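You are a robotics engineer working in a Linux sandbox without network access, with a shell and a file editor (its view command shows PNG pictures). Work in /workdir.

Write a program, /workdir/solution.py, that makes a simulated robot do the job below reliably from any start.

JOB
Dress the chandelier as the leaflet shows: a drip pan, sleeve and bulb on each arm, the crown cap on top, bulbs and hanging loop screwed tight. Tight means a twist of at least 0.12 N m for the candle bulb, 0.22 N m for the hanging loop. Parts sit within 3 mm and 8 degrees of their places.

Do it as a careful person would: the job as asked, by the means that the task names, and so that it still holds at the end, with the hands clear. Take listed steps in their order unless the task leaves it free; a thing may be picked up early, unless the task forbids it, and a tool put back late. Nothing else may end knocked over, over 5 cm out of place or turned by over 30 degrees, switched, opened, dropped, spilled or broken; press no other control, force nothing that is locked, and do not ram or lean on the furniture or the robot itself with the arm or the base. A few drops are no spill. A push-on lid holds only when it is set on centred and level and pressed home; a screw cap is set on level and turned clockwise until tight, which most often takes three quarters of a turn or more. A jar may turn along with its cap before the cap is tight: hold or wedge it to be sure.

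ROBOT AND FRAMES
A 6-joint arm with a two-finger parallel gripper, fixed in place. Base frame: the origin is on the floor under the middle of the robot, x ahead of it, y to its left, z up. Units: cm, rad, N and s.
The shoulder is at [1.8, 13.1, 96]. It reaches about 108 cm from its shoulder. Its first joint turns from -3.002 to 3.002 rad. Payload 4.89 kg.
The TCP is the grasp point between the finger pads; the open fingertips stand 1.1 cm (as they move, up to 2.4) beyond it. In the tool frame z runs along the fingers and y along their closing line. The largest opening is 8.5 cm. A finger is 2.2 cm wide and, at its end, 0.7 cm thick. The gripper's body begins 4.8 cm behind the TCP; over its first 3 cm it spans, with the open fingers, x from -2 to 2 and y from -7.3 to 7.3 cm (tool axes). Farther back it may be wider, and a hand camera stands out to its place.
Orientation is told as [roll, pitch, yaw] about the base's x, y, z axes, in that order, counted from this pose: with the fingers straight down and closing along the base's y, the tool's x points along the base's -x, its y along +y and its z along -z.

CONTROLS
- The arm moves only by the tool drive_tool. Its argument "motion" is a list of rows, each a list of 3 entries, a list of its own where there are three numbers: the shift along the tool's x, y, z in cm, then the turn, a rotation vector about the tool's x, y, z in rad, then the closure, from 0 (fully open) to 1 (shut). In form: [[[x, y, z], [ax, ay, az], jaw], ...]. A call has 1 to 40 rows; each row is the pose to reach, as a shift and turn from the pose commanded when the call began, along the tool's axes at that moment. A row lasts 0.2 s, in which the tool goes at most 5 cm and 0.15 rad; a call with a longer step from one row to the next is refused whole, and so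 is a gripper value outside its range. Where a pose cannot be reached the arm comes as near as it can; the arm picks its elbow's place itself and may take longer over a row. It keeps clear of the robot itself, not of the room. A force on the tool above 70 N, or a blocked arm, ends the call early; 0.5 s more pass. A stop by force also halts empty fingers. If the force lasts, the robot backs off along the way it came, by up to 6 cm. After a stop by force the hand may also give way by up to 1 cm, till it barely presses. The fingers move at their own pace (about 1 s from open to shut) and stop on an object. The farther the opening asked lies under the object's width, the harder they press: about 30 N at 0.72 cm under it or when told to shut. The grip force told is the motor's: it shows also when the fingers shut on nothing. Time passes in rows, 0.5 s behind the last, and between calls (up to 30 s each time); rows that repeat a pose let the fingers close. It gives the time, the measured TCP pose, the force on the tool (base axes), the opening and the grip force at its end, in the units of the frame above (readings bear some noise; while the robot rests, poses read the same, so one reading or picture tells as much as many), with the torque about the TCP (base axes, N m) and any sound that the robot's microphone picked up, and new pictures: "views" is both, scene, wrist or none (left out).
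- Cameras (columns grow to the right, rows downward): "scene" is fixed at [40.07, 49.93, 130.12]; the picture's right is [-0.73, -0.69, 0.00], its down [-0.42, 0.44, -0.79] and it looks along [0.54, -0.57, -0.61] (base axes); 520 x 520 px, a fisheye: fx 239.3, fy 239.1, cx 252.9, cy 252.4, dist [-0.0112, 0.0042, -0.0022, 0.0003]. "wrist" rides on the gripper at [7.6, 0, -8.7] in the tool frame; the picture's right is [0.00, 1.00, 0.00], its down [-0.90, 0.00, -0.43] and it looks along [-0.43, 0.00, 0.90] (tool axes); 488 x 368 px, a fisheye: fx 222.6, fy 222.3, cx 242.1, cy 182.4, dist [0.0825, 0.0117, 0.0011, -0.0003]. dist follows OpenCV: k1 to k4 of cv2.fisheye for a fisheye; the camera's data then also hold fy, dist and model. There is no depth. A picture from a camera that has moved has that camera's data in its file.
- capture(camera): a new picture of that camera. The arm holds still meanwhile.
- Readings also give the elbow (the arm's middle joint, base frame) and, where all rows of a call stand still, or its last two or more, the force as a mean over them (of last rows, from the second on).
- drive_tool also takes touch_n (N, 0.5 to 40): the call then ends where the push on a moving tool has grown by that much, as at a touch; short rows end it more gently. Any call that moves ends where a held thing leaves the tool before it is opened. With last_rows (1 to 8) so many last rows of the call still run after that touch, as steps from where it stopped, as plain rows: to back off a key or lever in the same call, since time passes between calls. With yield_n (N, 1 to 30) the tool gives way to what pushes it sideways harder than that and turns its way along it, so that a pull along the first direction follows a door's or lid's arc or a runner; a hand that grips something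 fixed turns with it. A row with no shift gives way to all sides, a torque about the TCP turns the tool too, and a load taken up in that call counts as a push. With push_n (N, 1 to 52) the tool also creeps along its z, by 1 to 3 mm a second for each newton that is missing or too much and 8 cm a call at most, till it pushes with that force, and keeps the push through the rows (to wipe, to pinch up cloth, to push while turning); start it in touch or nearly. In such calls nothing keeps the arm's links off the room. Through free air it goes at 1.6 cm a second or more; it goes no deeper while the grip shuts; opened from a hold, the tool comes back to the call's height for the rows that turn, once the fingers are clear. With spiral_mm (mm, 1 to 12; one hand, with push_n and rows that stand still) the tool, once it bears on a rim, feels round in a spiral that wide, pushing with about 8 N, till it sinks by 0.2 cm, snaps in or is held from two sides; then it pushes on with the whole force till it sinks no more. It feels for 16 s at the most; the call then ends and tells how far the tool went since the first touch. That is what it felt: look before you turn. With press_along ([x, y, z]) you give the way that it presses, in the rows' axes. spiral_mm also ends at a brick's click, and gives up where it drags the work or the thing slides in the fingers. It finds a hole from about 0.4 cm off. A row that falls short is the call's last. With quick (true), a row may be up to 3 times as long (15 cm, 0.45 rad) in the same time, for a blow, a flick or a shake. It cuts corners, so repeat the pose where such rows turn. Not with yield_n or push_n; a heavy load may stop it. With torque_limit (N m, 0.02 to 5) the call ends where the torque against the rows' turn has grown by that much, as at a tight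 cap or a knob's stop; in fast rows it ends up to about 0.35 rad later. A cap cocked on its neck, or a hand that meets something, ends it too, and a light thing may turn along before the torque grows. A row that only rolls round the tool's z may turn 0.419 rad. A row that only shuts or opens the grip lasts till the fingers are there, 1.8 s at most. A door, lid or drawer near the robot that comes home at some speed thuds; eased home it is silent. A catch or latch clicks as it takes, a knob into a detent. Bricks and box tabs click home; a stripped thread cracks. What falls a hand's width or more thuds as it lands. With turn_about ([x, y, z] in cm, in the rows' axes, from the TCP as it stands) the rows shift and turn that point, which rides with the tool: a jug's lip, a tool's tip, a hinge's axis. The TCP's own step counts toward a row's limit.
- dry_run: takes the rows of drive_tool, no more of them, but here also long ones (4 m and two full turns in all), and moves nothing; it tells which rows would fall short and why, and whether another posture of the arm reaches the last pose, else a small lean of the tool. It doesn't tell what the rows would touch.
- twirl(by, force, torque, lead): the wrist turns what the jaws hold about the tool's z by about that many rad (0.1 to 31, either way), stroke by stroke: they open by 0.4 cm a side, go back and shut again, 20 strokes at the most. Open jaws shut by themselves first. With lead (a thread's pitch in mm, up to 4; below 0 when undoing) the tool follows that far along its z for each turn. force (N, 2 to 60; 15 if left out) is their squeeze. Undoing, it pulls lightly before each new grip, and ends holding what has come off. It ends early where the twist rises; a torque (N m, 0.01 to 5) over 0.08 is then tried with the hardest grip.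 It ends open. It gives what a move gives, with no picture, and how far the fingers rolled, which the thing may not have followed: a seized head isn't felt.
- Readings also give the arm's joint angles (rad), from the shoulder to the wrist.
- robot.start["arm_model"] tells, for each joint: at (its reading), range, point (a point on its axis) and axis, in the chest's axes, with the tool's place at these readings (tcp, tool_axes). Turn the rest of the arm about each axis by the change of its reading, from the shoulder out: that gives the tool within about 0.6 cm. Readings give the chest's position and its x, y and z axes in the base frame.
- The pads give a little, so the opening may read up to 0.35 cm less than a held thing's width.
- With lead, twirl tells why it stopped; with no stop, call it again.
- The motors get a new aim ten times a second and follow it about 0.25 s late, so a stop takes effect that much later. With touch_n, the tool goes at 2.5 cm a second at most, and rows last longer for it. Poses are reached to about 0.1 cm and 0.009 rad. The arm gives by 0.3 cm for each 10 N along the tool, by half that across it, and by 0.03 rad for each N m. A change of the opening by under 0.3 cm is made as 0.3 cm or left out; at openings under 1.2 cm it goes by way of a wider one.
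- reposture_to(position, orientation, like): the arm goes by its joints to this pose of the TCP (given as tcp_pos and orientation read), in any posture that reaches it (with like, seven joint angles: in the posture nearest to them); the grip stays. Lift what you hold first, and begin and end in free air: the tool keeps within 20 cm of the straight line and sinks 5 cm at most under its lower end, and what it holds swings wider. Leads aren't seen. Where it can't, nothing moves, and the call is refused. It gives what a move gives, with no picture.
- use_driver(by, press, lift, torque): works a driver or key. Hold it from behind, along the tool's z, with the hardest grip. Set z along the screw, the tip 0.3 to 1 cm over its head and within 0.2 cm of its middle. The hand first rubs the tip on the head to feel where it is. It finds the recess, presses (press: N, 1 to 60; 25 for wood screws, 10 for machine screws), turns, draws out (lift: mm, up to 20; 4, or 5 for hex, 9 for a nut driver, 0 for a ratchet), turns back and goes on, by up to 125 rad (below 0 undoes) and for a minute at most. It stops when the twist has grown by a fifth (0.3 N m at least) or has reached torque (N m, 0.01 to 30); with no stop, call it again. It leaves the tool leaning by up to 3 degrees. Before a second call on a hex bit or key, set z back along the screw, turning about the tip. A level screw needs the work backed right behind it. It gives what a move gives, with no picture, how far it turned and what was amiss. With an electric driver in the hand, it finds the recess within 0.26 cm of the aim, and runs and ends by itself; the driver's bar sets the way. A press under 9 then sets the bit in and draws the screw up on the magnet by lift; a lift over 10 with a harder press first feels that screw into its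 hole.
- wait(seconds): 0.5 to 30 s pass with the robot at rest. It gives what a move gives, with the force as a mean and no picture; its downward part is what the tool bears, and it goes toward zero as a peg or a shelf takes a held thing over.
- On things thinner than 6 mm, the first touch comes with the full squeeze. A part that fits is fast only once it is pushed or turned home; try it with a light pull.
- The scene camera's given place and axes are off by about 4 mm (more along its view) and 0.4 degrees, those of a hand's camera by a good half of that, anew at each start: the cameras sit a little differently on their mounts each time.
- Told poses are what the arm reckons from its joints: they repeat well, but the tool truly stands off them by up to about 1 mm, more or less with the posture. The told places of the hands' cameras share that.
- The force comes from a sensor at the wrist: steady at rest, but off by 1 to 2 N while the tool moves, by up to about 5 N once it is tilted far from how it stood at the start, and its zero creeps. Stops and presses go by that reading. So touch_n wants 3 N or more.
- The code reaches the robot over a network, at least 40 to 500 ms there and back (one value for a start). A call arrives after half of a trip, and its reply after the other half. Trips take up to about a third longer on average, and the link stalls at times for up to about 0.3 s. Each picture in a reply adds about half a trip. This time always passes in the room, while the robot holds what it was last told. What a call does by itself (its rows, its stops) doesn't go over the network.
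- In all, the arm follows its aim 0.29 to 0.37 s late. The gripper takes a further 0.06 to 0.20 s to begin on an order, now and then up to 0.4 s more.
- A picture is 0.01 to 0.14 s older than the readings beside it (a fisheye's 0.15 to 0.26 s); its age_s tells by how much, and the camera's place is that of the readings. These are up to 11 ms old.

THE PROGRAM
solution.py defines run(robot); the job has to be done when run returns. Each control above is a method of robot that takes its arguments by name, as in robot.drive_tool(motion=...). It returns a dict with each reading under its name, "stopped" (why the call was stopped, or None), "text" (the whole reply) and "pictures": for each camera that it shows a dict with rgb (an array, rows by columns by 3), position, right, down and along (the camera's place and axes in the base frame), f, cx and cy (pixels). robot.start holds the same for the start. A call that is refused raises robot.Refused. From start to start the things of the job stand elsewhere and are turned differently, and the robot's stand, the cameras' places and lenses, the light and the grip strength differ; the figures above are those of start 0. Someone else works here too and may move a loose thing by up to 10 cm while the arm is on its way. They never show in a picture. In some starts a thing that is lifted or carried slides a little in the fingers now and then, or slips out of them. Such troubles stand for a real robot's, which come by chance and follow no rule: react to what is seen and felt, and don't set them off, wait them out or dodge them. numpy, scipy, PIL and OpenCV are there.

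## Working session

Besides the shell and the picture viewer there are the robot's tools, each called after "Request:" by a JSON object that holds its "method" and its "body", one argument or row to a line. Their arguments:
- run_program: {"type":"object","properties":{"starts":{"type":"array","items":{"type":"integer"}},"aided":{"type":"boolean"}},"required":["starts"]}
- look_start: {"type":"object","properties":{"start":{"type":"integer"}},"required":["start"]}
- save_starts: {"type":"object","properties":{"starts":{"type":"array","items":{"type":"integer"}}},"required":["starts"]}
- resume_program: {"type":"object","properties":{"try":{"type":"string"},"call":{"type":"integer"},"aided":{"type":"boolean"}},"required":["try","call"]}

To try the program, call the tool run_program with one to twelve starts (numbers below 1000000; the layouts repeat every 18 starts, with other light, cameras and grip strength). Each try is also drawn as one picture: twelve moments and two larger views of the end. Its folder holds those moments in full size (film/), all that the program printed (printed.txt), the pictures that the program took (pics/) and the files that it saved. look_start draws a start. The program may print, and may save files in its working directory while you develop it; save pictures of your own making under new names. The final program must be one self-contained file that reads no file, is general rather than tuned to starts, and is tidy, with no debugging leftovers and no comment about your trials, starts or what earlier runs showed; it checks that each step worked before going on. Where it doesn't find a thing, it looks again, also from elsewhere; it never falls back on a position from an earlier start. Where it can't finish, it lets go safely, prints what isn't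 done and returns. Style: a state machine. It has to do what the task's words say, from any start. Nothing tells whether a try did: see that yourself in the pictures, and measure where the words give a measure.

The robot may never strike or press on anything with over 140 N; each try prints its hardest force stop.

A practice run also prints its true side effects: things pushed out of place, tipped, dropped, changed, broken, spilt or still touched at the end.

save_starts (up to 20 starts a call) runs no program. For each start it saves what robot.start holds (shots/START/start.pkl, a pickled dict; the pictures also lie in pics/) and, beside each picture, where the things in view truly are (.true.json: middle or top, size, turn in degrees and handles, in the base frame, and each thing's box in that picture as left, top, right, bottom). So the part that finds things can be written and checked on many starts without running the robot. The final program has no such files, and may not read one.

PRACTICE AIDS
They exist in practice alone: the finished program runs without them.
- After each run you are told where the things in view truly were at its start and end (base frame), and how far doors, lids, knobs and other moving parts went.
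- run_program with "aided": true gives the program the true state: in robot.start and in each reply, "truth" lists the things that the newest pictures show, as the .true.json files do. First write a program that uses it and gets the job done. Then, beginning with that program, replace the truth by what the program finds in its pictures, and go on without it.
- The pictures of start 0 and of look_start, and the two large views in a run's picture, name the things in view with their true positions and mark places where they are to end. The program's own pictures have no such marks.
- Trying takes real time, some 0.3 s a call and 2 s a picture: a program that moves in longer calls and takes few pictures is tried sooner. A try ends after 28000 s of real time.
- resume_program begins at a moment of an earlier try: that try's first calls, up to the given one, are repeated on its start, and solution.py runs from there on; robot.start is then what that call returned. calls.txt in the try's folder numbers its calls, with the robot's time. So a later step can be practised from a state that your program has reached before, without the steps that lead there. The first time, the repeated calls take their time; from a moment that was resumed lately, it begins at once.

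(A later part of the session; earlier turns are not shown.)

```bash
cd /workdir/dev && cat src/30_shapes.py src/40_view.py
```

```text
# ---------------------------------------------------------------- the things

def lathe(*profile, at=(0, 0)):
    """Points on the surface of revolution with these (radius, height) corners."""
    a = np.linspace(0, 2 * np.pi, 40, endpoint=False)
    return np.vstack([np.column_stack([at[0] + r * np.cos(a), at[1] + r * np.sin(a), 0 * a + z]) for r, z in profile])


def corners(low, high):
    return np.array(list(itertools.product(*zip(low, high))), float)


def hoop(radius, z, size, n):
    """Spheres (rows of x, y, z, radius) round a level circle."""
    return np.array([[*(radius * heading(2 * np.pi * i / n))[:2], z, size] for i in range(n)])


def beads(*path):
    """Overlapping spheres along a path of (x, y, z, radius)."""
    path = np.array(path, float)
    return np.vstack([np.linspace(a, b, 2 + int(np.linalg.norm((b - a)[:3]) / min(a[3], b[3])), endpoint=False)
                      for a, b in zip(path, path[1:])] + [path[-1:]])


def slab(length, width, top, size):
    """Spheres that fill a plate up to its top."""
    x, y = (np.linspace(size * .8 - s / 2, s / 2 - size * .8, round(s / size / 1.3)) for s in (length, width))
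    return np.array([[a, b, top - size * .85, size] for a in x for b in y])


def placed(pose, spheres):
    return np.column_stack([pose.apply(spheres[:, :3]), spheres[:, 3]])


def fourfold(spheres):
    return np.vstack([placed(Pose(np.zeros(3), turn(UP * i * np.pi / 2)), spheres) for i in range(4)])


# A shape has convex pieces, each with its colour, for its outline; spheres for clearance; and its ways of resting.
# A part's own z is its axis, and its origin is the end that goes on first.
@dataclass(eq=False)
class Shape:
    name: str
    pieces: list
    spheres: np.ndarray
    rests: list = field(default_factory=list)


UPRIGHT = Pose(np.zeros(3), np.eye(3))


def upside_down(height):
    return Pose(UP * height, turn([np.pi, 0, 0]))


def lying(middle, height, droop=0.):
    """Resting along x, with the axis at this height at its middle."""
    R = turn([0, np.pi / 2 + droop, 0]) @ turn(UP * np.pi / 2)
    return Pose(UP * height - R @ (UP * middle), R)


GLASS = [(.9, 2.2), (1.42, 3.3), (1.68, 4.3), (1.74, 5.15), (1.66, 6.1), (1.42, 7.2), (.92, 8.5), (.28, 9.6), (.1, 9.7)]
RING = placed(Pose(UP * 3.9, turn([np.pi / 2, 0, 0])), hoop(1.695, 0, .385, 32))
BALL = np.array([heading(i * 2.4) * math.sqrt(1 - z * z) + UP * z for i, z in enumerate(np.linspace(-1, 1, 60))])

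PAN = Shape('drip pan', [('bronze', lathe((1.9, 0), (2.81, .75), (2.81, 1.6)))],
            np.vstack([hoop(2.4, 1.2, .45, 24), hoop(1.6, .55, .5, 14)]), [UPRIGHT, upside_down(1.6)])
SLEEVE = Shape('candle sleeve', [('pale', lathe((1.26, 0), (1.26, 7.12)))],
               np.vstack([beads((0, 0, 1.2, 1.28), (0, 0, 5.9, 1.28)), hoop(.9, 6.8, .38, 10), hoop(.9, .3, .38, 10)]),
               [UPRIGHT, lying(3.55, 1.2)])
BULB = Shape('candle bulb', [('white', lathe(*GLASS)), ('white', lathe((.85, 1.5), (.9, 2.3))),
                             ('pale', lathe((.25, 0), (.53, .4), (.53, 1.6)))],
             beads((0, 0, .5, .58), (0, 0, 1.3, .6), (0, 0, 2.2, 1.05), (0, 0, 3.5, 1.45), (0, 0, 5.15, 1.75),
                   (0, 0, 7, 1.42), (0, 0, 8.4, .92), (0, 0, 9.3, .42)), [lying(4.85, 1.73)])
CAP = Shape('crown cap', [('bronze', lathe((2.38, 0), (2.38, .91), (.9, 1.5)))],
            np.vstack([hoop(1.98, .48, .47, 20), hoop(1.1, .9, .55, 10)]), [UPRIGHT, upside_down(1.5)])
LOOP = Shape('hanging loop', [('pale', lathe((1.4, 0), (1.4, .9), (1.15, 1.55), (.7, 2.2))),
                              ('pale', (RING[:, None, :3] + .385 * BALL).reshape(-1, 3))],
             np.vstack([RING, hoop(.97, .45, .47, 10), [[0, 0, 1.15, 1.2]]]), [lying(3., 1., .227)])
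ORDER = [PAN] * 4 + [SLEEVE] * 4 + [BULB] * 4 + [CAP, LOOP]

SOCKET_RADIUS, SOCKET_TOP, STUD_TOP = 14., 15.88, 25.92
SOCKET = Shape('socket', [('dark', lathe((.9, 8.78), (.9, SOCKET_TOP)))],
               np.vstack([beads((0, 0, 9.4, .95), (0, 0, SOCKET_TOP - .9, .95)), hoop(.6, SOCKET_TOP - .3, .35, 8)]))
STUD = Shape('stud', [('brass', lathe((.47, 23.3), (.47, STUD_TOP)))],
             beads((0, 0, 23.5, .5), (0, 0, STUD_TOP - .4, .5)))
SOCKETS = Shape('sockets', [('dark', SOCKET.pieces[0][1] + SOCKET_RADIUS * heading(i * np.pi / 2)) for i in range(4)],
                fourfold(SOCKET.spheres + (SOCKET_RADIUS, 0, 0, 0)))
DIAGONAL = Pose(np.zeros(3), turn(UP * np.pi / 4))
ARM = [(2.4, 6), (3.4, 7), (4.65, 7.3), (5.7, 6.55), (8.2, 4), (9.5, 3), (11, 2.6), (12.5, 3.05), (13.4, 4.2),
       (14, 6.3), (14, 8)]
WIRE = [(7.4, 4.9), (6.5, 7.85), (5.9, 11.1), (5.4, 18.1), (4.9, 20.4), (3.75, 21.7), (2.3, 22.1)]
BRANCH = np.vstack([beads(*((r, 0, z, .48) for r, z in ARM)), beads(*((r, 0, z, .45) for r, z in WIRE)),
                    hoop(.8, 8.4, .45, 8) + (SOCKET_RADIUS, 0, 0, 0), [[6.9, 0, .75, .58]]])
STEM = np.vstack([beads((0, 0, 1, 1.7), (0, 0, 6, 2.1)), hoop(2, 7.4, .7, 14), beads((0, 0, 8, .9), (0, 0, 21, .9)),
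                  hoop(1.3, 22.5, .85, 10), hoop(1.3, 21.6, .85, 10)])
FOOT = Shape('foot', [('dark', DIAGONAL.apply(corners((-6, -6, 0), (6, 6, .6))))],
             placed(DIAGONAL, slab(12, 12, .85, .6)))
CHANDELIER = Shape('chandelier', SOCKETS.pieces + STUD.pieces + FOOT.pieces,
                   np.vstack([SOCKETS.spheres, STUD.spheres, fourfold(BRANCH), STEM, FOOT.spheres]))

BLOCK = Shape('bulb block', [('wood', corners((-14, -3, 0), (14, 3, 2.6)))],
              np.vstack([slab(28, 6, 2.6, .65), slab(28, 6, 1.4, .65)]))
BOARD = Shape('peg board', [('wood', corners((-14, -3, 0), (14, 3, 1.2)))],
              np.vstack([slab(28, 6, 1.2, .65)] + [[[x, 0, 2.1, .75]] for x in (-11, -3.65, 3.65, 11)]))
LEANING = Pose(np.array([0, 9.1, 12.7]), turn([.947, 0, 0]))
LEAFLET = Shape('leaflet', [('white', LEANING.apply(corners((-20.9, -15.6, -.1), (20.9, 15.6, 0)))),
                            ('white', corners((-20.9, 0, 0), (20.9, 18.2, .1)))],
                np.vstack([placed(LEANING, slab(42.4, 31.8, .4, 1.4)), beads((-20, 2, 0, 1.3), (-20, 17.5, 0, 1.3)),
                           beads((20, 2, 0, 1.3), (20, 17.5, 0, 1.3))]))


def station(height, tilt=0.):
    return Pose(UP * height, turn([tilt, 0, 0]))


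# A grip closes across the z axis of a frame in the part, centred on its origin unless aside says otherwise. Its pitch,
# in degrees, is the angle between the fingers and this axis, positive with the camera low: best, least and greatest.
# Skew is how many degrees the pads may be off parallel to it.
# A part goes onto the chandelier only in a firm grip; the others serve to move it out of a corner.
Grip = namedtuple('Grip', 'frame width best least most firm skew aside', defaults=(False, 0., 0.))
EYE = station(3.9, -1.798)
GRIPS = {PAN: [Grip(station(1.3), 5.55, 0, 0, 48, True), Grip(station(.4, np.pi), 5.55, 45, 0, 50)],
         SLEEVE: [Grip(station(6.), 2.5, 10, 0, 150, True, 7), Grip(station(4.4), 2.5, 45, 30, 150, True, 7)],
         BULB: [Grip(station(5.15), 3.45, 45, 0, 150, True), Grip(station(7.2), 3.3, 90, 25, 150),
                Grip(station(3.2), 3.3, 90, 25, 150), Grip(station(.3), 1.3, 90, 60, 155)],
         CAP: [Grip(station(.7), 4.7, 0, 0, 30, True), Grip(station(.9), 4.7, 30, 30, 55),
               Grip(station(.3, np.pi), 4.7, 48, 0, 55)],
         LOOP: [Grip(station(.7), 2.6, 68, 60, 155, True), Grip(station(.3), 2.8, 110, 60, 160, skew=15),
                Grip(EYE, 4.15, 0, 0, 30), Grip(EYE, 1.45, 0, 0, 30, aside=1.4), Grip(EYE, 1.45, 0, 0, 30, aside=-1.4)]}
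# A sleeve is taken by its very end, straight or slanting, to lengthen the hand.
HOOKS = [Grip(station(6.9), 2.5, pitch, abs(pitch) - 15, abs(pitch) + 15) for pitch in (0, 40, -40, 70, -70)]

# An upturned part topples right way up when it is set on edge, tilted by no more than this.
TOPPLES = {PAN: 1.32, CAP: 1.05}

# How a part is mounted: what shows of its post; and the heights of its origin above the table where it meets the
# post, below which it is surely on, where it comes to rest, and where it ends.
Mount = namedtuple('Mount', 'post entry caught rest home')
SLEEVED = Shape('sleeved socket', [('pale', lathe((1.26, 9.4), (1.26, 16.27)))], SOCKET.spheres)
CAPPED = Shape('capped stud', STUD.pieces + [('bronze', CAP.pieces[0][1] + UP * 23.27)], STUD.spheres)
MOUNTS = {PAN: Mount(SOCKET, SOCKET_TOP, 13., 8.8, 8.8),
          SLEEVE: Mount(SOCKET, SOCKET_TOP, 12.5, 9.15, 9.15),
          BULB: Mount(SLEEVED, 16.3, 15.95, 15.55, 14.85),
          CAP: Mount(STUD, STUD_TOP, 23.9, 23.27, 23.27),
          LOOP: Mount(CAPPED, STUD_TOP, 25.78, 25.6, 24.7)}

# How a part is screwed: the height on it that the fingertips reach down to, its width there, the openings that hold
# and clear it, the hand's tilts in degrees, the thread's lead per turn, and the twist in N m that it is given.
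Thread = namedtuple('Thread', 'height width holding clearing tilts lead twist')
NOTCHES = 144       # steps of the hand in one turn
THREADS = {BULB: Thread(3.9, 3.45, 2.8, 5., (0, 8, 16, 24, 32, 40), .25, .19),
           LOOP: Thread(2.75, .77, 0., 5.5, (0,), .15, .38)}
# ---------------------------------------------------------------- seeing

# Colours as (brightness, its spread, blueness, its spread), in log ratios to the table's blue.
COLOURS = {'table': (-.1, .4, 0., .085), 'dark': (-.95, .27, -.28, .12), 'bronze': (-.1, .28, -.53, .055),
           'pale': (.12, .25, -.39, .055), 'white': (.62, .17, -.32, .09), 'wood': (.15, .3, -.76, .08),
           'brass': (0., .4, -1.25, .25)}
# How a colour's outline shows, going outward: as weights of lighter, darker, bluer and less blue.
CONTRAST = {'dark': (1, 0, 0, 0), 'white': (0, .6, 1, 0), 'brass': (0, 0, .7, 0), 'wood': (0, 0, 1.2, 0),
            'pale': (.3, .35, 1.6, 1.2), 'bronze': (.3, .3, 1.6, .6)}
ANY_CONTRAST = (1.6, 1.6, 1.6, 1.6)         # for a part in the air, which may be in shade or before anything
ON_TABLE = (1., 1., .005, 1e-4, 1e-4, 1.)   # how a thing that rests on the table may be off, as for fit
SPANS = (4, 3, 2, 1.5, 1, 1)                # how many pixels away edges are sought, step by step

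# Match is the share of the visible outline that lies on an edge; seen counts the views by the share that they show.
Fit = namedtuple('Fit', 'pose match seen')


class Edges(namedtuple('Edges', 'points normals offset good seen')):
    """Outline points, their normals in pixels per cm, their edges' offsets and strengths, and the share in sight."""

    def slope(self, centre, frame):
        """How many pixels each point moves outward for shifts along, and turns about, the axes of frame."""
        return np.hstack([self.normals @ frame, np.cross(self.points - centre, self.normals) @ frame])


class View:
    """One picture with its camera. Pixels that the hand covers are never used."""

    def __init__(self, picture, blue=None, tool=None, opening=OPEN):
        position, right = np.array(picture['position'], float), np.array(picture['right'], float)
        self.told = Pose(position, axes(picture['along'], right))
        self.camera, self.tool = self.told, tool
        self.focal, self.centre = np.array([picture['f'], picture['fy']]), np.array([picture['cx'], picture['cy']])
        self.lens = np.append(np.array(picture['dist'])[::-1], 1.)
        rgb = picture['rgb'].astype(np.float32) + 4
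        smooth = cv2.GaussianBlur(rgb, (0, 0), .9)
        self.blue = self.table_colour(smooth, blue)
        self.rgb = cv2.GaussianBlur(rgb, (0, 0), .6) / self.blue
        ratio = np.log(smooth / self.blue)
        self.light, self.tint = ratio.mean(2), ratio[..., 2] - ratio[..., 0]
        self.free = np.zeros(self.light.shape, np.uint8)
        cv2.circle(self.free, tuple(int(c) for c in self.centre), int(self.focal[0] * 1.13), 1, -1)
        self.free[:2] = self.free[-2:] = self.free[:, :2] = self.free[:, -2:] = 0
        if tool is not None:
            for low, high in hand_boxes(opening)[:-2]:
                edges = np.linspace(corners(low, high), corners(low, high)[:, None], 6).reshape(-1, 3)
                cv2.fillConvexPoly(self.free, cv2.convexHull(self.pixels(tool.apply(edges)).astype(np.int32)), 0)
            self.free = cv2.erode(self.free, np.ones((5, 5), np.uint8))

    @staticmethod
    def table_colour(rgb, known):
        red, green, blue = np.moveaxis(rgb[::2, ::2], 2, 0)
        tint = np.log(blue / red)
        bluish = (green > 45) & (green > 1.06 * red) & (tint > .11)
        if known is not None:
            bluish &= abs(tint - math.log(known[2] / known[0])) < .08
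        if known is not None and bluish.mean() < .1 or not bluish.any():
            return known if known is not None else np.float32([100, 118, 132])
        return np.median(rgb[::2, ::2][bluish], 0)

    def share(self, colour):
        """How likely each pixel is to show this colour; 'other' stands for all but the table's."""
        odds = {name: np.exp(-((self.light - a) / b) ** 2 / 2 - ((self.tint - c) / d) ** 2 / 2)
                for name, (a, b, c, d) in COLOURS.items()}
        total = sum(odds.values()) + .002
        odds.update(other=total - odds['table'], pale=odds['pale'] + .7 * odds['white'])
        return odds[colour] / total

    def pixels(self, points):
        local = (points - self.camera.p) @ self.camera.R
        off = np.hypot(local[..., 0], local[..., 1]) + 1e-9
        angle = np.minimum(np.arctan2(off, local[..., 2]), 1.7)
        scale = angle * np.polyval(self.lens, angle * angle) / off
        return local[..., :2] * scale[..., None] * self.focal + self.centre

    @staticmethod
    def sample(image, pixels):
        return cv2.remap(image, pixels.astype(np.float32), None, cv2.INTER_LINEAR)

    def clear_of(self, spheres):
        """The mask of usable pixels that show none of these spheres."""
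        mask = self.free.copy()
        sizes = 1.1 * spheres[:, 3] * self.focal[0] / np.linalg.norm(spheres[:, :3] - self.camera.p, axis=1) + 1
        for column, row, size in np.rint(np.column_stack([self.pixels(spheres[:, :3]), sizes])).astype(int).tolist():
            cv2.circle(mask, (column, row), size, 0, -1)
        return mask

    def outline(self, shape, pose):
        """Points on a shape's outline, about two pixels apart, with their outward normals and their pieces' numbers."""
        eye, found = self.camera.p, []
        for piece in (pose.apply(cloud) for _, cloud in shape.pieces):
            local = (piece - eye) @ axes(piece.mean(0) - eye, np.array([1., .1, .01]))
            start = piece[cv2.convexHull((local[:, :2] / local[:, 2:]).astype(np.float32), returnPoints=False)[:, 0]]
            run = np.roll(start, -1, 0) - start
            normal = np.cross(unit(start + run - eye), unit(start - eye))
            reach = np.append(0, np.cumsum(np.linalg.norm(normal, axis=1)))
            spacing = max(2 / self.focal[0], reach[-1] / 160)
            place = np.interp(np.arange(0, reach[-1], spacing), reach, np.arange(len(reach)))
            side = place.astype(int)
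            found.append((start[side] + run[side] * (place - side)[:, None], unit(normal)[side], unit(normal)))
        points, normals = (np.vstack([f[i] for f in found]) for i in (0, 1))
        owner = np.repeat(np.arange(len(found)), [len(f[0]) for f in found])
        keep = np.ones(len(points), bool)
        for i, (_, _, sides) in enumerate(found):
            keep &= (owner == i) | ((unit(points - eye) @ sides.T).max(1) > 1.5 / self.focal[0])
        return points[keep], normals[keep], owner[keep]

    def edges(self, shape, pose, mask, span, contrast=None):
        """The nearest good edge across a shape's outline, at each point of it that the mask leaves in sight."""
        points, normals, owner = self.outline(shape, pose)
        seen = self.sample(mask, self.pixels(points)[None])[0] > 0
        points, normals, owner = points[seen], normals[seen], owner[seen]
        if not seen.any():
            return Edges(points, normals, np.zeros(0), np.zeros(0), 0.)
        pixel = np.linalg.norm(points - self.camera.p, axis=1, keepdims=True) / self.focal[0]
        steps = np.arange(-math.ceil(2 * span) - 2., math.ceil(2 * span) + 3.)
        profile = self.sample(self.rgb, self.pixels(points[:, None] + steps[:, None] * (normals * pixel)[:, None]))
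        rise = (profile[:, 2:] - profile[:, :-2]) / (profile.mean((1, 2), keepdims=True) + .2)
        light, tint = rise.mean(2), rise[..., 2] - rise[..., 0]
        expected = np.array([contrast or CONTRAST[colour] for colour, _ in shape.pieces])[owner]
        strength = (np.maximum([light, -light, tint, -tint], 0) * expected.T[:, :, None]).sum(0)
        before, here, after = strength[:, :-2], strength[:, 1:-1], strength[:, 2:]
        offset = steps[2:-2] + np.clip((after - before) / (2 * np.maximum(2 * here - before - after, 1e-6)), -.5, .5)
        good = np.where((here >= before) & (here >= after), np.clip(here / .2 - .15, 0, 1), 0)
        best = np.arange(len(points)), (good * np.exp(-(offset / span) ** 2 / 2)).argmax(1)
        return Edges(points, normals / pixel, offset[best], good[best], seen.mean())


def settle(found, slopes, span, spread, change):
    """One robust least-squares step of some parameters toward the edges found, and how well the edges then match."""
    slope, prior = np.vstack(slopes), np.diag(np.array(spread, float) ** -2)
    offset, good = np.concatenate([e.offset for e in found]), np.concatenate([e.good for e in found])
    step = np.zeros(len(change))
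    for _ in range(3):
        weighted = slope.T * (good / (1 + ((offset - slope @ step) * 1.6 / span) ** 2) ** 2 / span ** 2)
        step = np.linalg.solve(weighted @ slope + prior, weighted @ offset - prior @ change)
    return change + step, (good * np.exp(-(offset - slope @ step) ** 2 / 2)).sum() / (len(good) + 4)


def fit(shape, pose, views, masks=None, spread=ON_TABLE, frame=np.eye(3), spans=SPANS, contrast=None):
    """Moves a shape until its outline lies on the edges in the views.

    Spread is how far the pose may be off, as three shifts and three turns along the axes of frame."""
    middle, first, change = shape.spheres[:, :3].mean(0), pose, np.zeros(6)
    masks = masks or [view.free for view in views]
    for span in spans:
        found = [view.edges(shape, pose, mask, span, contrast) for view, mask in zip(views, masks)]
        change, match = settle(found, [e.slope(pose.apply(middle), frame) for e in found], span, spread, change)
        pose = first.turned(turn(frame @ change[3:]), first.apply(middle)).moved(frame @ change[:3])
    return Fit(pose, match, sum(e.seen for e in found))


def calibrate(pose, views):
    """Fits the chandelier and the camera's true seat on the hand together. Gives the fit and that seat."""
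    first, change = pose, np.zeros(12)
    spread = (1, 1, 1e-4, 1e-6, 1e-6, .1) + (.1, .1, .2, .0015, .0015, .0015)
    for span in (4, 3, 3, 2, 2, 1.5, 1, 1, 1):
        found = [view.edges(CHANDELIER, pose, view.free, span) for view in views]
        slopes = [np.hstack([e.slope(pose.p, np.eye(3)), -e.slope(*view.camera)]) for e, view in zip(found, views)]
        change, match = settle(found, slopes, span, spread, change)
        pose, seat = Pose(first.p + change[:3], turn(change[3:6]) @ first.R), Pose(change[6:9], turn(change[9:]))
        for view in views:
            view.camera = view.told * seat
    return Fit(pose, match, sum(e.seen for e in found)), seat


def fit_in_hand(shape, pose, view, margin):
    """Fits a held part. It counts as slid or swung between the pads if it then matches better by this margin."""
    # Only its colour tells the outer edge of a bronze rim from the inner one.
    tool, contrast = view.tool, None if shape in (PAN, CAP) else ANY_CONTRAST

    def loosely(start, spans):
        return fit(shape, start, [view], None, (.25, .1, .25, .02, .06, .02), tool.R, spans, contrast)

    def merit(found):
        return (found.match - .35) * found.seen - np.dot(found.pose.gap(pose), (.03, .1))
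    snug = fit(shape, pose, [view], None, (.12, .1, .15, .02, .025, .02), tool.R, (8, 6) + SPANS, contrast)
    starts = [pose.turned(turn(tool.R[:, 1] * swing), tool.p).moved(tool.R @ (x, 0, z))
              for x, z, swing in itertools.product((-.9, -.45, 0, .45, .9), (-.7, 0, .7, 1.4), (-.3, -.15, 0, .15, .3))]
    rough = sorted((loosely(start, (8, 5, 3, 2)) for start in starts), key=merit)[-8:]
    slid = max((loosely(found.pose, (2, 1.5, 1, 1)) for found in rough), key=merit)
    return slid if merit(slid) > merit(snug) + margin else snug._replace(pose=pose.blend(snug.pose, .6))


def level_grid(low, high, cell):
    """Points (rows, columns, 3) at height zero between two corners."""
    return np.stack(np.meshgrid(*(np.arange(a, b, cell) for a, b in zip(low[:2], high[:2])), [0.]), -1)[:, :, 0]


class Plan:
    """What the views show at a given height, laid out on a level grid and averaged."""

    def __init__(self, views, masks, low, high, cell):
        self.views, self.masks, self.cell = views, masks, cell
        self.grid = level_grid(low, high, cell)

    def layer(self, z, colour):
        """The mean share of a colour in each cell at height z; nearer views count more, and unseen cells get little."""
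        points, share, total = self.grid + UP * z, .015, .1
        for view, mask in zip(self.views, self.masks):
            pixels = view.pixels(points)
            weight = View.sample(mask, pixels) * np.minimum(45 ** 2 / ((points - view.camera.p) ** 2).sum(2), 2)
            share, total = share + View.sample(view.share(colour), pixels) * weight, total + weight
        return np.float32(share / total)

    def search(self, shape, rest, z, yaws, floor, count, inside=None, colour=None):
        """The best places for a resting shape, as poses, judged by its footprint at height z above the table."""
        spheres = placed(rest, shape.spheres)
        spheres = spheres[abs(spheres[:, 2] - z) < spheres[:, 3] + 1]
        n = int((np.linalg.norm(spheres[:, :2], axis=1) + spheres[:, 3]).max() / self.cell + 1.2 / self.cell)
        cells = np.stack(np.meshgrid(*[np.arange(-n, n + 1) * self.cell] * 2), -1)
        gap = (np.linalg.norm(cells[:, :, None] - spheres[:, :2], axis=3) - spheres[:, 3]).min(2).astype(np.float32)
        share = self.layer(TABLE + z, colour or shape.pieces[0][0])
        scores = []
        for yaw in yaws:
            rotation = cv2.getRotationMatrix2D((n, n), -math.degrees(yaw), 1)
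            turned = cv2.warpAffine(gap, rotation, gap.shape, borderValue=9)
            body, border = (k.astype(np.float32) / k.sum() for k in (turned < -.05, abs(turned - .7) < .35))
            scores.append(cv2.filter2D(share, -1, body - .8 * border))
        score, which = np.max(scores, 0), np.argmax(scores, 0)
        peaks = (score > floor) & (score >= cv2.dilate(score, np.ones((int(2.4 / self.cell) | 1,) * 2, np.uint8)))
        if inside is not None:
            peaks[peaks] = inside(self.grid[peaks])
        spots, which = self.grid[peaks] + UP * TABLE, which[peaks]
        return [Pose(spots[i], turn(UP * yaws[which[i]])) * rest for i in np.argsort(-score[peaks])[:count]]
```

```bash
cd /workdir/dev && cat rec.py; cat lib.py; cat patch.py; cat src/20_hand.py; sed -n 1,25p src/10_head.py
```

```text
from lib import *
SH={s.name:s for s in (PAN,SLEEVE,BULB,CAP,LOOP,CHANDELIER,BLOCK,BOARD,LEAFLET,SOCKET,STUD,SLEEVED,CAPPED)}
_c={}
def rec(run):
    if run not in _c:_c[run]=pickle.load(open(f'/workdir/runs/{run}/rec.pkl','rb'))
    return _c[run]
def view(run,n):
    r=rec(run)[n-1];p=dict(r['pic']);p['rgb']=cv2.imdecode(p['rgb'],1)
    v=View(p,r['blue'],Pose(*r['tool']),r['w']);v.camera=v.told*Pose(*r['seat']);v.raw=p['rgb'];v.r=r;return v
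def world_at(r):
    W=World();T=[Thing(SH[n],Pose(*p)) for n,p in r['things']]
    W.chandelier=T[0];W.furnishings=[t for t in T if t.shape in (BLOCK,BOARD,LEAFLET)]
    parts=[t for t in T if t.shape in ORDER];W.fitted=[t for t in parts if t.pose.p[2]>82];W.loose=[t for t in parts if t.pose.p[2]<=82]
    if 'table' in r and r['table']:W.table,W.half=Pose(*r['table'][0]),r['table'][1]
    return W
def shown(run,n,k=1.4,things=False):
    v=view(run,n);it=[(SH[s],Pose(*b),(0,0,255)) for s,a,b in v.r['fits']][:2]
    if things:it+=[(SH[s],Pose(*p),(0,255,0)) for s,p in v.r['things']]
    return draw(v,it,k=k)
if __name__=='__main__':
    L=eval(sys.argv[1]);k=float(sys.argv[2]) if len(sys.argv)>2 else 1.
    mont([shown(r,n,k) for r,n in L],'m.png',2 if k>1.1 else 3,1,[f'{r[4:]} {n}' for r,n in L])
import glob,pickle,sys,time
sys.path.insert(0,'/workdir/dev')
for f in sorted(glob.glob('/workdir/dev/src/*.py')):exec(compile(open(f).read(),f,'exec'))
from truth import truth
from mont import mont
np.set_printoptions(precision=3,suppress=True,linewidth=220)
def load(path,skip=0):
    S=pickle.load(open(path,'rb'))[skip:];V=[];blue=None
    for s in S:
        v=View(s,blue,Pose(s['tcp'],s['R']) if 'scene' not in str(s['tag']) else None,s.get('w',8.5));v.raw=s['rgb'];v.tag=s['tag'];V.append(v)
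        if v.tool is not None:blue=v.blue
    return V
def survey(i):return load(f'/workdir/data/survey{i}.pkl',2)
def draw(v,items=(),spheres=None,k=2,mask=None):
    im=cv2.resize(v.raw[:,:,::-1],None,fx=k,fy=k,interpolation=cv2.INTER_CUBIC)
    if mask is not None:im[cv2.resize(mask,None,fx=k,fy=k,interpolation=cv2.INTER_NEAREST)==0,2]=110
    for shape,pose,col in items:
        p=v.outline(shape,pose)[0]
        for u in np.rint((v.pixels(p)+.5)*k-.5).astype(int):
            if 0<=u[0]<im.shape[1] and 0<=u[1]<im.shape[0]:im[u[1],u[0]]=col
    if spheres is not None:
        for s in spheres:
            u=(v.pixels(s[:3])+.5)*k-.5;cv2.circle(im,(int(u[0]*16),int(u[1]*16)),int(16*k*s[3]*v.focal[0]/np.linalg.norm(s[:3]-v.camera.p)),(0,255,0),1,cv2.LINE_AA,4)
    return im

KIND={'pan':PAN,'sleeve':SLEEVE,'cap':CAP,'bulb':BULB,'loop':LOOP}
def rect(v,o,u,w,ur,wr,res=.03,grid=1):
    a,b=np.meshgrid(np.arange(*ur,res),np.arange(wr[1],wr[0],-res))
    im=cv2.remap(v.raw[:,:,::-1].copy(),v.pixels(o+a[...,None]*u+b[...,None]*w).astype(np.float32),None,cv2.INTER_CUBIC)
    f=lambda x,y:(int(round((x-ur[0])/res)),int(round((wr[1]-y)/res)))
    for x in np.arange(math.ceil(ur[0]),ur[1],grid):
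        for y in np.arange(math.ceil(wr[0]),wr[1],grid):cv2.circle(im,f(x,y),1,(0,0,255) if x%5==0 or y%5==0 else (0,255,255),-1)
    return im,f
MID={'drip pan':.8,'candle sleeve':3.55,'candle bulb':4.85,'crown cap':.75,'hanging loop':3.}

def world_of(i):
    V=survey(i);W=World();assert W.find_chandelier(V)
    f,seat=calibrate(W.chandelier.pose,V);W.chandelier.pose=f.pose;W.find_furnishings(V)
    return V,W,not W.find_parts(V,False)


# ================= development only
import pickle, sys, time, traceback
np.set_printoptions(precision=2, suppress=True, linewidth=250)
_log = open('log.txt', 'w'); _rec = []; _S = dict(pic=0, call=0, state='', truth=None, clock=0, job=None)
def L(*a): print(*a, file=_log, flush=True)
class _Robot:
    def __init__(s, r): s.r, s.start, s.Refused = r, r.start, r.Refused
    def __getattr__(s, n):
        def f(**k):
            rep = getattr(s.r, n)(**k); _S['call'] += 1; _S['rep'] = rep
            if rep.get('truth'): _S['truth'] = rep['truth']
            if 'clock' in rep: _S['clock'] = rep['clock']
            if 'leant' in rep.get('text', ''): L('   LEANT', rep['text'][rep['text'].index('leant') - 14:][:70].replace(chr(10), ' '), rep['joint angles'])
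            if rep.get('sound'): L('   SOUND', rep['sound'])
            if n == 'capture': _S['pic'] += 1; _S['picture'] = rep['pictures']['wrist']
            return rep
        return f
def _truth(name, p):
    c = [t for t in _S['truth'] or [] if t['name'] == name]
    if not c: return ''
    t = min(c, key=lambda t: np.linalg.norm(t['centre'] - p)); return f"T{t['centre']} {t['yaw']} {t['tilt']} d={t['centre'] - p}"
_MID = {'drip pan': .8, 'candle sleeve': 3.55, 'candle bulb': 4.85, 'crown cap': .75, 'hanging loop': 3.}
_send = Arm.send
def send(self, poses, **k):
    ok = _send(self, poses, **k)
    L(f"   #{_S['call']} n{len(poses)}", *[a[:6] for a in k if a != 'press_along'], self.pose.p, 'e', self.pose.p - poses[-1].p, (1000 * turn_of(self.pose.R @ poses[-1].R.T)).round().astype(int), 'F', self.force, 'T', self.torque, 'w', self.opening, self.squeeze, (self.stopped or '').replace('stopped in ','')[:50])
    return ok
Arm.send = send
def _logged(name, function, get):
    def f(*a, **k):
        r = function(*a, **k); shape, pose = get(*a); m = UP * _MID.get(shape.name, 0)
        L(f"   {name} pic{_S['pic']} {shape.name} match {r.match:.2f} seen {r.seen:.2f} at", r.pose.apply(m), 'moved', r.pose.p - pose.p, np.degrees(turn_of(r.pose.R @ pose.R.T)).round(1), _truth(shape.name, r.pose.apply(m)))
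        if _rec: _rec[-1]['fits'].append((shape.name, tuple(pose), tuple(r.pose)))
        return r
    return f
fit_in_hand = _logged('hand', fit_in_hand, lambda s, p, *a: (s, p))
World.measure_nearby = _logged('near', World.measure_nearby, lambda w, t, *a: (t.shape, t.pose))
World.measure_on_post = _logged('post', World.measure_on_post, lambda w, t, *a: (t.shape, t.pose))
_look = Job.look
def look(self):
    v = _look(self); p = dict(_S['picture']); p['rgb'] = cv2.imencode('.png', p['rgb'])[1]
    _rec.append(dict(pic=p, state=_S['state'], tool=tuple(self.arm.pose), w=self.arm.opening, seat=tuple(self.seat), blue=v.blue, fits=[], truth=_S['truth'], call=_S['call'],
                     table=self.world.table and (tuple(self.world.table), self.world.half), held=self.held and tuple(self.held), things=[(t.shape.name, tuple(t.pose)) for t in self.world.things()]))
    return v
Job.look = look
def _wrap(n):
    state = getattr(Job, n)
    def step(self):
        _S['state'] = n; t = time.process_time()
        L(f"== {n} call {_S['call']} clock {_S['clock']}", self.thing.shape.name if self.thing else '', f'fitted {len(self.world.fitted)}', f'turns {self.turns:.2f} arc {len(self.arc.p)} tilt {np.degrees(np.arccos(min(1, -self.arc.R[0, 2, 2]))):.0f}' if n == 'stroke' else '')
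        if n == 'approach': p = self.pick; L(f'   pick aside={self.aside} cost {p.cost:.1f} h {p.grip.frame.p[2]} w {p.grip.width} pitch {p.pitch:.0f} open {p.opening:.1f} at', p.thing.middle)
        try: r = state(self)
        except Exception as e:
            L('!! MISHAP', n, repr(e)); _S['mis'] = _S.get('mis', 0) + 1
            if _S['mis'] >= PATIENCE: self.setbacks = 99
            raise
        if n == 'survey':
            L('   seat', self.seat.p, 1000 * turn_of(self.seat.R), 'chandelier', self.world.chandelier.pose.p, 'loose', len(self.world.loose), 'pics', _S['pic'], 'awkward', [(t.shape.name, t.middle) for t in self.awkward])
        if n == 'study': t_ = self.thing; L('   studied', t_.pose.apply(UP * _MID[t_.shape.name]), np.degrees(np.arccos(t_.pose.R[2, 2])).round(), _truth(t_.shape.name, t_.middle))
        if n == 'stroke' and not self.thing.slack: L(f'   TIGHT turns {self.turns:.2f}')
        if time.process_time() - t > 3: L(f'   cpu {time.process_time() - t:.0f}')
        return r
    step.__name__ = n; setattr(Job, n, step)
for _n in 'survey choose approach study grip tow carry set_down align insert check embrace stroke recover finish'.split(): _wrap(_n)
def run(robot):
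    try: Job(_Robot(robot)).run()
    except Exception: L(traceback.format_exc()); print(traceback.format_exc()[-600:])
    pickle.dump(_rec, open('rec.pkl', 'wb'))
# ---------------------------------------------------------------- the hand

OPEN = 8.5
PAD = 1.1           # half the width of a finger pad


def fingertip(opening):
    """How far the fingertips stand beyond the TCP; the linkage pushes them out as it closes."""
    return math.sqrt(5.71 ** 2 - (opening / 2 - .54) ** 2) - 3.19


def hand_boxes(opening):
    """Boxes (n, 2, 3: low and high corner) that enclose the gripper and its camera, in the tool frame."""
    h, tip = opening / 2, fingertip(opening)
    wide = 6.4 + .12 * opening
    finger = [[(-PAD, h, tip - 1.6), (PAD, h + .8, tip)],
              [(-1.3, h, tip - 4.2), (1.3, h + 1.45, tip - 1.6)],
              [(-2, h, -4.8), (2, h + 3.2, tip - 4)],
              [(-1.45, h, -4.8), (1.45, (h + 3.2 + wide) / 2, -3.1)]]
    mirrored = [[(a[0], -b[1], a[2]), (b[0], -a[1], b[2])] for a, b in finger]
    body = [[(-2, -h - 2.8, -9.9), (2, h + 2.8, -4.8)],
            [(-1.45, -wide, -9.9), (1.45, wide, -4.8)],
            [(-5.9, -2.2, -12.8), (3.3, 2.2, -6.4)],
            [(3.3, -1., -13.2), (7., 1., -10.5)],
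            [(6.3, -1.6, -12.2), (10.2, 1.6, -8.2)]]
    return np.array(finger + mirrored + body)


def hand_gap(poses, opening, spheres):
    """How far the hand stays from some spheres in each of a row of poses, up to a few cm."""
    gap, boxes, middles = np.full(len(poses.p), 3.), hand_boxes(opening), poses.p - 4 * poses.R[:, :, 2]
    spheres = spheres[((spheres[:, :3] > middles.min(0) - 17) & (spheres[:, :3] < middles.max(0) + 17)).all(1)]
    local = np.float32(spheres[:, :3]) @ np.float32(poses.R) - np.float32(poses.p[:, None] @ poses.R)
    x, y, z = local[..., 0], local[..., 1], local[..., 2]
    pose, sphere = np.nonzero((abs(x - 2) < 11) & (abs(y) < 10.5) & (abs(z + 5.5) < 11))
    x, y, z = (abs(v[pose, sphere] - np.float32((low + high) / 2)[:, None]) - np.float32((high - low) / 2)[:, None]
               for v, (low, high) in zip((x, y, z), boxes.T))
    outside = np.sqrt(np.maximum(x, 0) ** 2 + np.maximum(y, 0) ** 2 + np.maximum(z, 0) ** 2)
    np.minimum.at(gap, pose, (outside + np.minimum(np.maximum(np.maximum(x, y), z), 0)).min(0) - spheres[sphere, 3])
    return gap
"""Dresses a four-light chandelier: drip pans, sleeves, bulbs, crown cap, hanging loop, in the leaflet's order.

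The wrist camera surveys the table and calibrates itself on the chandelier. Each part is then measured, picked,
measured again in the hand, put on and checked; bulbs and loop are turned until the wrist feels them tight.
Lengths are in cm, angles in rad, all in the base frame unless a name says otherwise.
"""
import copy
import itertools
import math
from collections import namedtuple
from dataclasses import dataclass, field

import cv2
import numpy as np
from scipy.spatial import cKDTree
from scipy.spatial.transform import Rotation

UP = np.array([0., 0., 1.])
TABLE = 74.0


# ---------------------------------------------------------------- geometry

def unit(v):
    return v / np.linalg.norm(v, axis=-1, keepdims=True)
```

```bash
cd /workdir/dev && sed -n 158,402p src/55_plan.py
```

```text
class Planner:
    """Chooses how parts are taken, where they go, and how the hand turns them."""
    AWKWARD = 4.5       # a part that costs more than this to fit is first set aside

    def __init__(self, kinematics, world):
        self.kinematics, self.world = kinematics, world

    def space(self, *without):
        return Space(self.kinematics, self.world, *without)

    def strain(self, poses, clearance):
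        """The cost of a tight place, of an awkward posture, and of repeating a failure."""
        slack, rise = self.kinematics.solve(poses)[1].reshape(clearance.shape), poses.R[..., 2, 2]
        cost = np.interp(clearance, (-.1, Space.TIGHT, .8), (7.8, 2.4, 0))
        cost += 4 * np.maximum(.2 - slack, 0) + .6 * (1 + rise) ** 2
        for failed in self.world.failed:
            near, aligned = np.linalg.norm(poses.p - failed.p, axis=-1) < 3, (poses.R * failed.R).sum((-1, -2)) > 2.75
            cost += 2 * (near & aligned)
        return np.where((clearance >= -.1) & (rise < .1), cost, np.inf)

    @staticmethod
    def grip_poses(thing, part, grip, ways):
        """Tool poses and their costs for rows of azimuth, pitch, roll, offset across the pads and depth in them."""
        azimuth, pitch, roll, offset, depth = ways.T
        frame = part * grip.frame
        R = frame.R @ hand_axes(*np.radians([azimuth, pitch, roll]))
        x, y, z = R[:, 2].T
        across = np.clip(offset - .5 * x, -.75, .75)
        below = abs(x) * PAD + x * across + abs(y) * (grip.width / 2 + 1.3) - y * grip.aside
        bite = np.minimum((frame.p[2] - TABLE - .17 - below) / np.maximum(-z, .01), depth)
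        shift = np.column_stack([-across, 0 * x + grip.aside, bite - fingertip(grip.width)])
        poses = Pose(frame.p, R) * Pose(shift, np.eye(3))
        cost = (2 * abs(pitch - grip.best) / grip.most + 4 * abs(y) + abs(roll) / max(.7 * grip.skew, 1)
                + 1.5 * abs(offset) + 1.2 - bite)
        sound = ((bite > .25) & (z < -.3) & (abs(y) < (.15 if thing.shape is LOOP else .55)) & (depth < 1.21)
                 & (abs(pitch) >= grip.least) & (abs(pitch) <= grip.most) & (abs(roll) <= grip.skew))
        sound &= hand_gap(poses, grip.width + .3, thing.spheres) > -.05
        return poses.at(sound), cost[sound] + (not grip.firm), ways[sound]

    def picks(self, thing, grips, rounds):
        """Ways to close the fingers on a part without touching anything else, the best first.

        A grid of grips is refined in some rounds by scattering new ones round those with most room."""
        space, chance, found = self.space(thing), self.world.chance, []
        either_end = thing.shape is SLEEVE and thing.pose.R[2, 2] < .7
        parts = [thing.pose, reversed_pose(SLEEVE, thing.pose)] if either_end else [thing.pose]
        grid = np.array(list(itertools.product(range(0, 360, 10), range(-150, 151, 10), [0], [0], [1.2])), float)

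        def room(poses, width, gap):
            own = hand_gap(poses, width + gap, thing.spheres) + .15
            return np.minimum(space.clearance(poses, width + gap), np.where(own > .25, own + .25, own))

        for part, grip in itertools.product(parts, grips):
            poses, cost, ways = self.grip_poses(thing, part, grip, grid)
            for spread in np.geomspace(1, .06, rounds if len(ways) else 0):
                ways = ways[np.argsort(.4 / rounds * cost - np.minimum(room(poses, grip.width, .7), .8))]
                distinct = np.sort(np.unique(ways[:, :2] // (15, 45), axis=0, return_index=True)[1])
                best = ways[distinct[:int(3 + 57 * spread)]]
                scatter = chance.normal(size=(900 // len(best), *best.shape)) * (10, 10, .6 * grip.skew, .5, .5)
                poses, cost, ways = self.grip_poses(thing, part, grip, np.vstack([best, *(best + scatter * spread)]))
            for gap in (1.8, 1.1, .7)[:3 if len(ways) else 0]:
                total = cost + self.strain(poses, room(poses, grip.width, gap)) + .3 / gap
                found += [Pick(total[i], thing, part, grip, ways[i, 1], poses.at(i), grip.width + gap)
                          for i in np.flatnonzero(np.isfinite(total))]
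        return sorted(found, key=lambda pick: pick.cost)

    def with_ways(self, pick, goal):
        """The pick with its ways out, dearer where the part brushes something; None if it cannot get to the goal."""
        space, load = self.space(pick.thing), placed(pick.pose.inverse(), pick.thing.spheres)
        empty = self.space().way_out(pick.pose, pick.opening)
        laden = empty and space.way_out(pick.pose, pick.grip.width, load)
        if not laden or not space.route(laden[-1], goal, pick.grip.width, load):
            return None
        path = np.array([pose.apply(load[:, :3]) for pose in along([pick.pose] + laden, .3, .03)])
        brushes = ((space.to_things(path, 1.8) - load[:, 3]).min(1) < .1).sum()
        return pick._replace(cost=pick.cost + brushes * (.1 if pick.grip.firm else .3), empty=empty, laden=laden)

    def deliveries(self, thing, held, width):
        """Ways to put a part, held in this pose in the tool frame, on a post; the best first."""
        space, mount, found = self.space(thing), MOUNTS[thing.shape], []
        load = placed(held, thing.shape.spheres)
        turns = Pose(np.zeros((36, 3)), turn(np.outer(np.arange(36) * np.pi / 18, UP))) * held.inverse()
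        ahead = unit(np.cross(turns.R[:, :, 1], UP))
        heights = np.append(mount.rest + np.arange(3) * .5, np.linspace(mount.rest, mount.entry + .8, 4)[1:])
        levels = range(3 if thing.shape is PAN else 1)      # a pan may be let go a little above its seat
        for spot in self.world.posts(thing.shape):
            poses = turns.moved(spot + heights[:, None, None] * UP)
            clear = np.minimum(space.clearance(poses, width + 1.6), space.clearance(poses, width) + .6)
            release = np.array([self.strain(poses.at(i), clear[i:].min(0)) + .2 * i for i in levels])
            looks = poses.at(-1).moved(np.array([3.5, 1.5, 0])[:, None, None] * ahead + 1.8 * UP)
            look = self.strain(looks, space.clearance(looks, width, load) - .6) + np.array([0, .5, 1])[:, None]
            q = self.kinematics.solve(Pose.stack([poses.at(0), looks.at(0)]))[0].reshape(2, -1, 6)
            cost = np.where(abs(q[0] - q[1]).max(1) < 1.5, release.min(0) + look.min(0), np.inf)
            found += [Delivery(cost[i], spot, looks.at((look[:, i].argmin(), i)), poses.at((-1, i)),
                               poses.at((release[:, i].argmin(), i))) for i in np.flatnonzero(np.isfinite(cost))]
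        return sorted(found, key=lambda delivery: delivery.cost)

    def set_downs(self, thing, held, width):
        """Ways to lay a held part on a free place of the table, turned so that it is easy to take again.

        A part that lay upside down is stood on edge, so far over that it falls the right way up."""
        space, table, grip, found = self.space(thing), self.world.table, GRIPS[thing.shape][0], []
        tool = thing.pose * held.inverse()
        if thing.upturned:
            tilted = hand_axes(0, np.radians(sorted(range(-90, 91), key=abs)))
            enough = (tilted @ held.R)[:, 2, 2] > math.cos(TOPPLES[thing.shape])
            if not enough.any():
                return []
            tool = Pose(tool.p, tilted[enough.argmax()])
        part = Thing(thing.shape, tool * held)
        body = tool.apply(np.vstack([corners(*box) for box in hand_boxes(OPEN)[-5:]]))
        foot = np.append(part.middle[:2], min(part.lowest, body[:, 2].min() - 1.1) if thing.upturned else part.lowest)
        spots = table.apply(np.array(list(itertools.product(range(-48, 49, 3), range(-24, 25, 3), [0.]))))
        room = cKDTree(space.spheres[:, :2]).query(spots[:, :2])[0]
        reach = np.linalg.norm((spots - self.kinematics.origin)[:, :2], axis=1)
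        bad = (np.maximum(12 - room, 0) / 2 + np.maximum(abs(reach - 64) - 10, 0) / 8
               + np.linalg.norm(spots - thing.middle, axis=1) / 60)
        pitch = math.radians(grip.best if part.pose.R[2, 2] > .7 else max(grip.best, 45))
        for i in np.argsort(bad)[:12]:
            laid = part.pose.moved(spots[i] - foot)
            parts = Pose.stack([laid.turned(turn(UP * yaw), spots[i]) for yaw in np.arange(18) * np.pi / 9])
            x, y, _ = ((.1 * heading(self.kinematics.outward(spots[i])) - UP) @ parts.R).T
            again = parts * Pose(grip.frame.p, hand_axes(np.arctan2(y, x), pitch)) * station(-1.4)
            poses = parts * held.inverse()
            down, above, later = (self.strain(p, space.clearance(p.moved(UP * .3), width + 1.6))
                                  for p in (poses, poses.moved(6 * UP), again))
            cost = bad[i] + down + above + np.minimum(later, 5)
            found += [Delivery(cost[k], spots[i], *(poses.at(k).moved(UP * z) for z in (6, 1, 0)))
                      for k in np.flatnonzero(np.isfinite(cost))]
        return sorted(found, key=lambda delivery: delivery.cost)

    def fetch(self, thing, aside=False, grips=None):
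        """The best pick from which a part can go straight onto the chandelier, or be set aside; else None."""
        if thing.shape in TOPPLES and thing.leaning and not aside:
            return None
        best, limit = None, np.inf if aside else self.AWKWARD
        grips = grips or [grip for grip in GRIPS[thing.shape] if grip.firm or aside]
        for rounds, enough in ((0, 3), (8, 5), (24, 0))[:3 if aside else 2]:
            tried = []
            for pick in self.picks(thing, grips, rounds):
                if pick.cost >= limit - .2:
                    break
                alike = [np.dot(pick.pose.gap(pose), (.3, 1)) < .15 or abs(pick.pitch - pitch) < 5
                         for grip, pose, pitch in tried if grip is pick.grip]
                if len(alike) > 9 // len(grips) + 1 or any(alike):
                    continue
                held = pick.pose.inverse() * pick.part
                ends = (self.set_downs if aside else self.deliveries)(thing, held, pick.grip.width)
                cost = pick.cost + (ends[0].cost * (not aside) if ends else np.inf)
                whole = cost < limit and self.with_ways(pick._replace(cost=cost), ends[0].look)
                tried.append((pick.grip, pick.pose, np.nan if aside or cost < limit and not whole else pick.pitch))
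                if whole and whole.cost < limit:
                    best, limit = whole, whole.cost
            if best and best.cost < enough:
                break
        return best

    def blockers(self, thing):
        """The loose parts that stand in the way of the best grip on this one."""
        world = copy.copy(self.world)
        world.loose = [thing]
        pick = Planner(self.kinematics, world).fetch(thing, aside=True)
        if not pick:
            return []
        poses = Pose.stack(along([pick.pose] + pick.empty, .5, .05))
        arm = self.kinematics.chain(self.kinematics.solve(poses)[0])[1]
        arm = np.column_stack([arm.reshape(-1, 3), np.tile(Kinematics.RADII, len(arm))])
        return [t for t in self.world.loose if t is not thing
                and min(hand_gap(poses, pick.opening, t.spheres).min(), touching(arm, t.spheres)) < .7]

    def shoves(self, thing):
        """Free ways over the table to where a part can be taken, the surest first, as paths for the end of a sleeve.

        The sleeve leads a pan by its dish, and pushes any other part from behind; a bulb goes best sideways."""
        world, space, start = copy.copy(self.world), self.space(thing), thing.middle * (1, 1, 0) + UP * TABLE
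        shifts = [distance * heading(angle) for distance in range(6, 25, 3) for angle in np.arange(24) * np.pi / 12]
        for shift in sorted(shifts, key=lambda v: np.linalg.norm(v) + abs(v @ thing.pose.R[:, 2])):
            way, steps = unit(shift), np.arange(round(np.linalg.norm(shift)) + 2)
            moved = Thing(thing.shape, thing.pose.moved(shift))
            swept = thing.spheres[:, :3] + steps[2:, None, None] * way
            if not world.on_table(moved.middle, 7) or (space.to_things(swept, 1.8) < thing.spheres[:, 3]).any():
                continue
            world.loose = [moved if t is thing else t for t in self.world.loose]
            if any(pick.cost < 4.5 for pick in Planner(self.kinematics, world).picks(moved, GRIPS[thing.shape], 0)):
                behind = np.insert(start + UP - np.arange(0, 9, .25)[:, None] * way, 3, 2.2, axis=1)
                back = next(i / 4 for i, end in enumerate(behind) if touching(end[None], thing.spheres) > 0)
                yield start + UP * .45 + (steps - back * (thing.shape is not PAN))[:, None] * way

    def pull(self, thing, points, sleeve, held):
        """Poses that bring the end of a held sleeve down at a part and lead it along these points; or None."""
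        space, chance, load = self.space(thing, sleeve), self.world.chance, placed(held, SLEEVE.spheres)
        parts = hand_axes(*chance.uniform((-np.pi, -1, -1), (np.pi, 1, 1), (6000, 3)).T) * (1, -1, -1)
        paths, worst, steepest = [[]] * len(parts), np.full(len(parts), Space.FREE), .72 if thing.shape is PAN else .85
        for count, point in enumerate([points[0]] * 9 + list(points)):
            slope = np.hypot(parts[:, 0, 2], parts[:, 1, 2])
            # A slanting sleeve pushes with the low side of its rim.
            ends = point + 1.26 * slope[:, None] * UP - parts[:, :, 2] * (1, 1, 0) * (thing.shape is not PAN)
            poses = Pose(ends, parts) * held.inverse()
            clear = np.where(slope < steepest, space.clearance(poses, HOOKS[0].width, load), -9)
            if clear.max() < min(count - 6, 0) * .6:
                return None
            worst = np.minimum(worst, clear) if count > 8 else worst
            best = np.argsort(-clear - 2 * worst + chance.normal(0, .03, len(clear)))[:60]
            paths = [paths[i] + [poses.at(i)] * (count > 8) for i in best] * 15
            parts = turn(chance.normal(0, .03 if count > 5 else .1, (len(paths), 3))) @ np.tile(parts[best], (15, 1, 1))
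            parts[:60], worst = poses.R[best] @ held.R, np.tile(worst[best], 15)
        way = worst[0] > 0 and self.space(sleeve).way_out(paths[0][0], HOOKS[0].width, load)
        return way[::-1] + paths[0] if way else None

    def tow(self, thing):
        """For a part that is out of reach: the pick of a sleeve to move it with, if any, and the path of its end."""
        sleeves, shoves = [t for t in self.world.loose if t.shape is SLEEVE and t is not thing], None
        for hook in HOOKS:
            pick = next(filter(None, (self.fetch(sleeve, True, [hook]) for sleeve in sleeves)), None)
            shoves = list(itertools.islice(self.shoves(thing), 8)) if pick and shoves is None else shoves
            for points in shoves if pick else ():
                if self.pull(thing, points, pick.thing, pick.pose.inverse() * pick.part):
                    return pick, points
        return None, None

    def arc(self, thing):
        """The best clockwise arc for turning a part on its post: tool poses a notch apart, about zero; or None."""
        space, thread, arcs = self.space(thing), THREADS[thing.shape], []
        azimuths = self.kinematics.outward(thing.pose.p) + np.pi - np.arange(2 * NOTCHES) * 2 * np.pi / NOTCHES
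        for tilt in np.radians(thread.tilts):
            R = hand_axes(azimuths, tilt)
            poses = Pose(thing.pose.p + UP * (thread.height + 1.25) - (fingertip(thread.width) - 1.25) * R[:, :, 2], R)
            q, slack = self.kinematics.solve(poses)
            clear = space.clearance(poses.moved(np.array([.6, -.9])[:, None, None] * UP), thread.clearing).min(0)
            free = (clear > .5) & (slack > .03)
            breaks = np.flatnonzero(~free[1:] | ~free[:-1] | (abs(np.diff(q, axis=0)).max(1) > .2)) + 1
            run = max(np.split(np.arange(len(free)), breaks), key=len)
            if len(run) > NOTCHES * (.55 if thing.shape is LOOP else .08):
                arcs.append((.55 * NOTCHES / len(run) + 2 * tilt, poses.at(run).moved(-thing.pose.p)))
        return min(arcs, key=lambda arc: arc[0])[1] if arcs else None

    def outlook(self, thing):
        """A planner for the time when this part's turn has come and it is the last of its kind."""
        world = copy.copy(self.world)
        world.fitted = list(world.fitted)
        for shape in ORDER[len(world.fitted):ORDER.index(thing.shape) + ORDER.count(thing.shape) - 1]:
            spot = min(world.posts(shape), key=lambda p: np.linalg.norm(p - thing.middle))
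            world.fitted.append(Thing(shape, UPRIGHT.moved(spot + UP * MOUNTS[shape].home)))
        world.loose = [t for t in world.loose if t is thing or ORDER.index(t.shape) > ORDER.index(thing.shape)]
        return Planner(self.kinematics, world)
```

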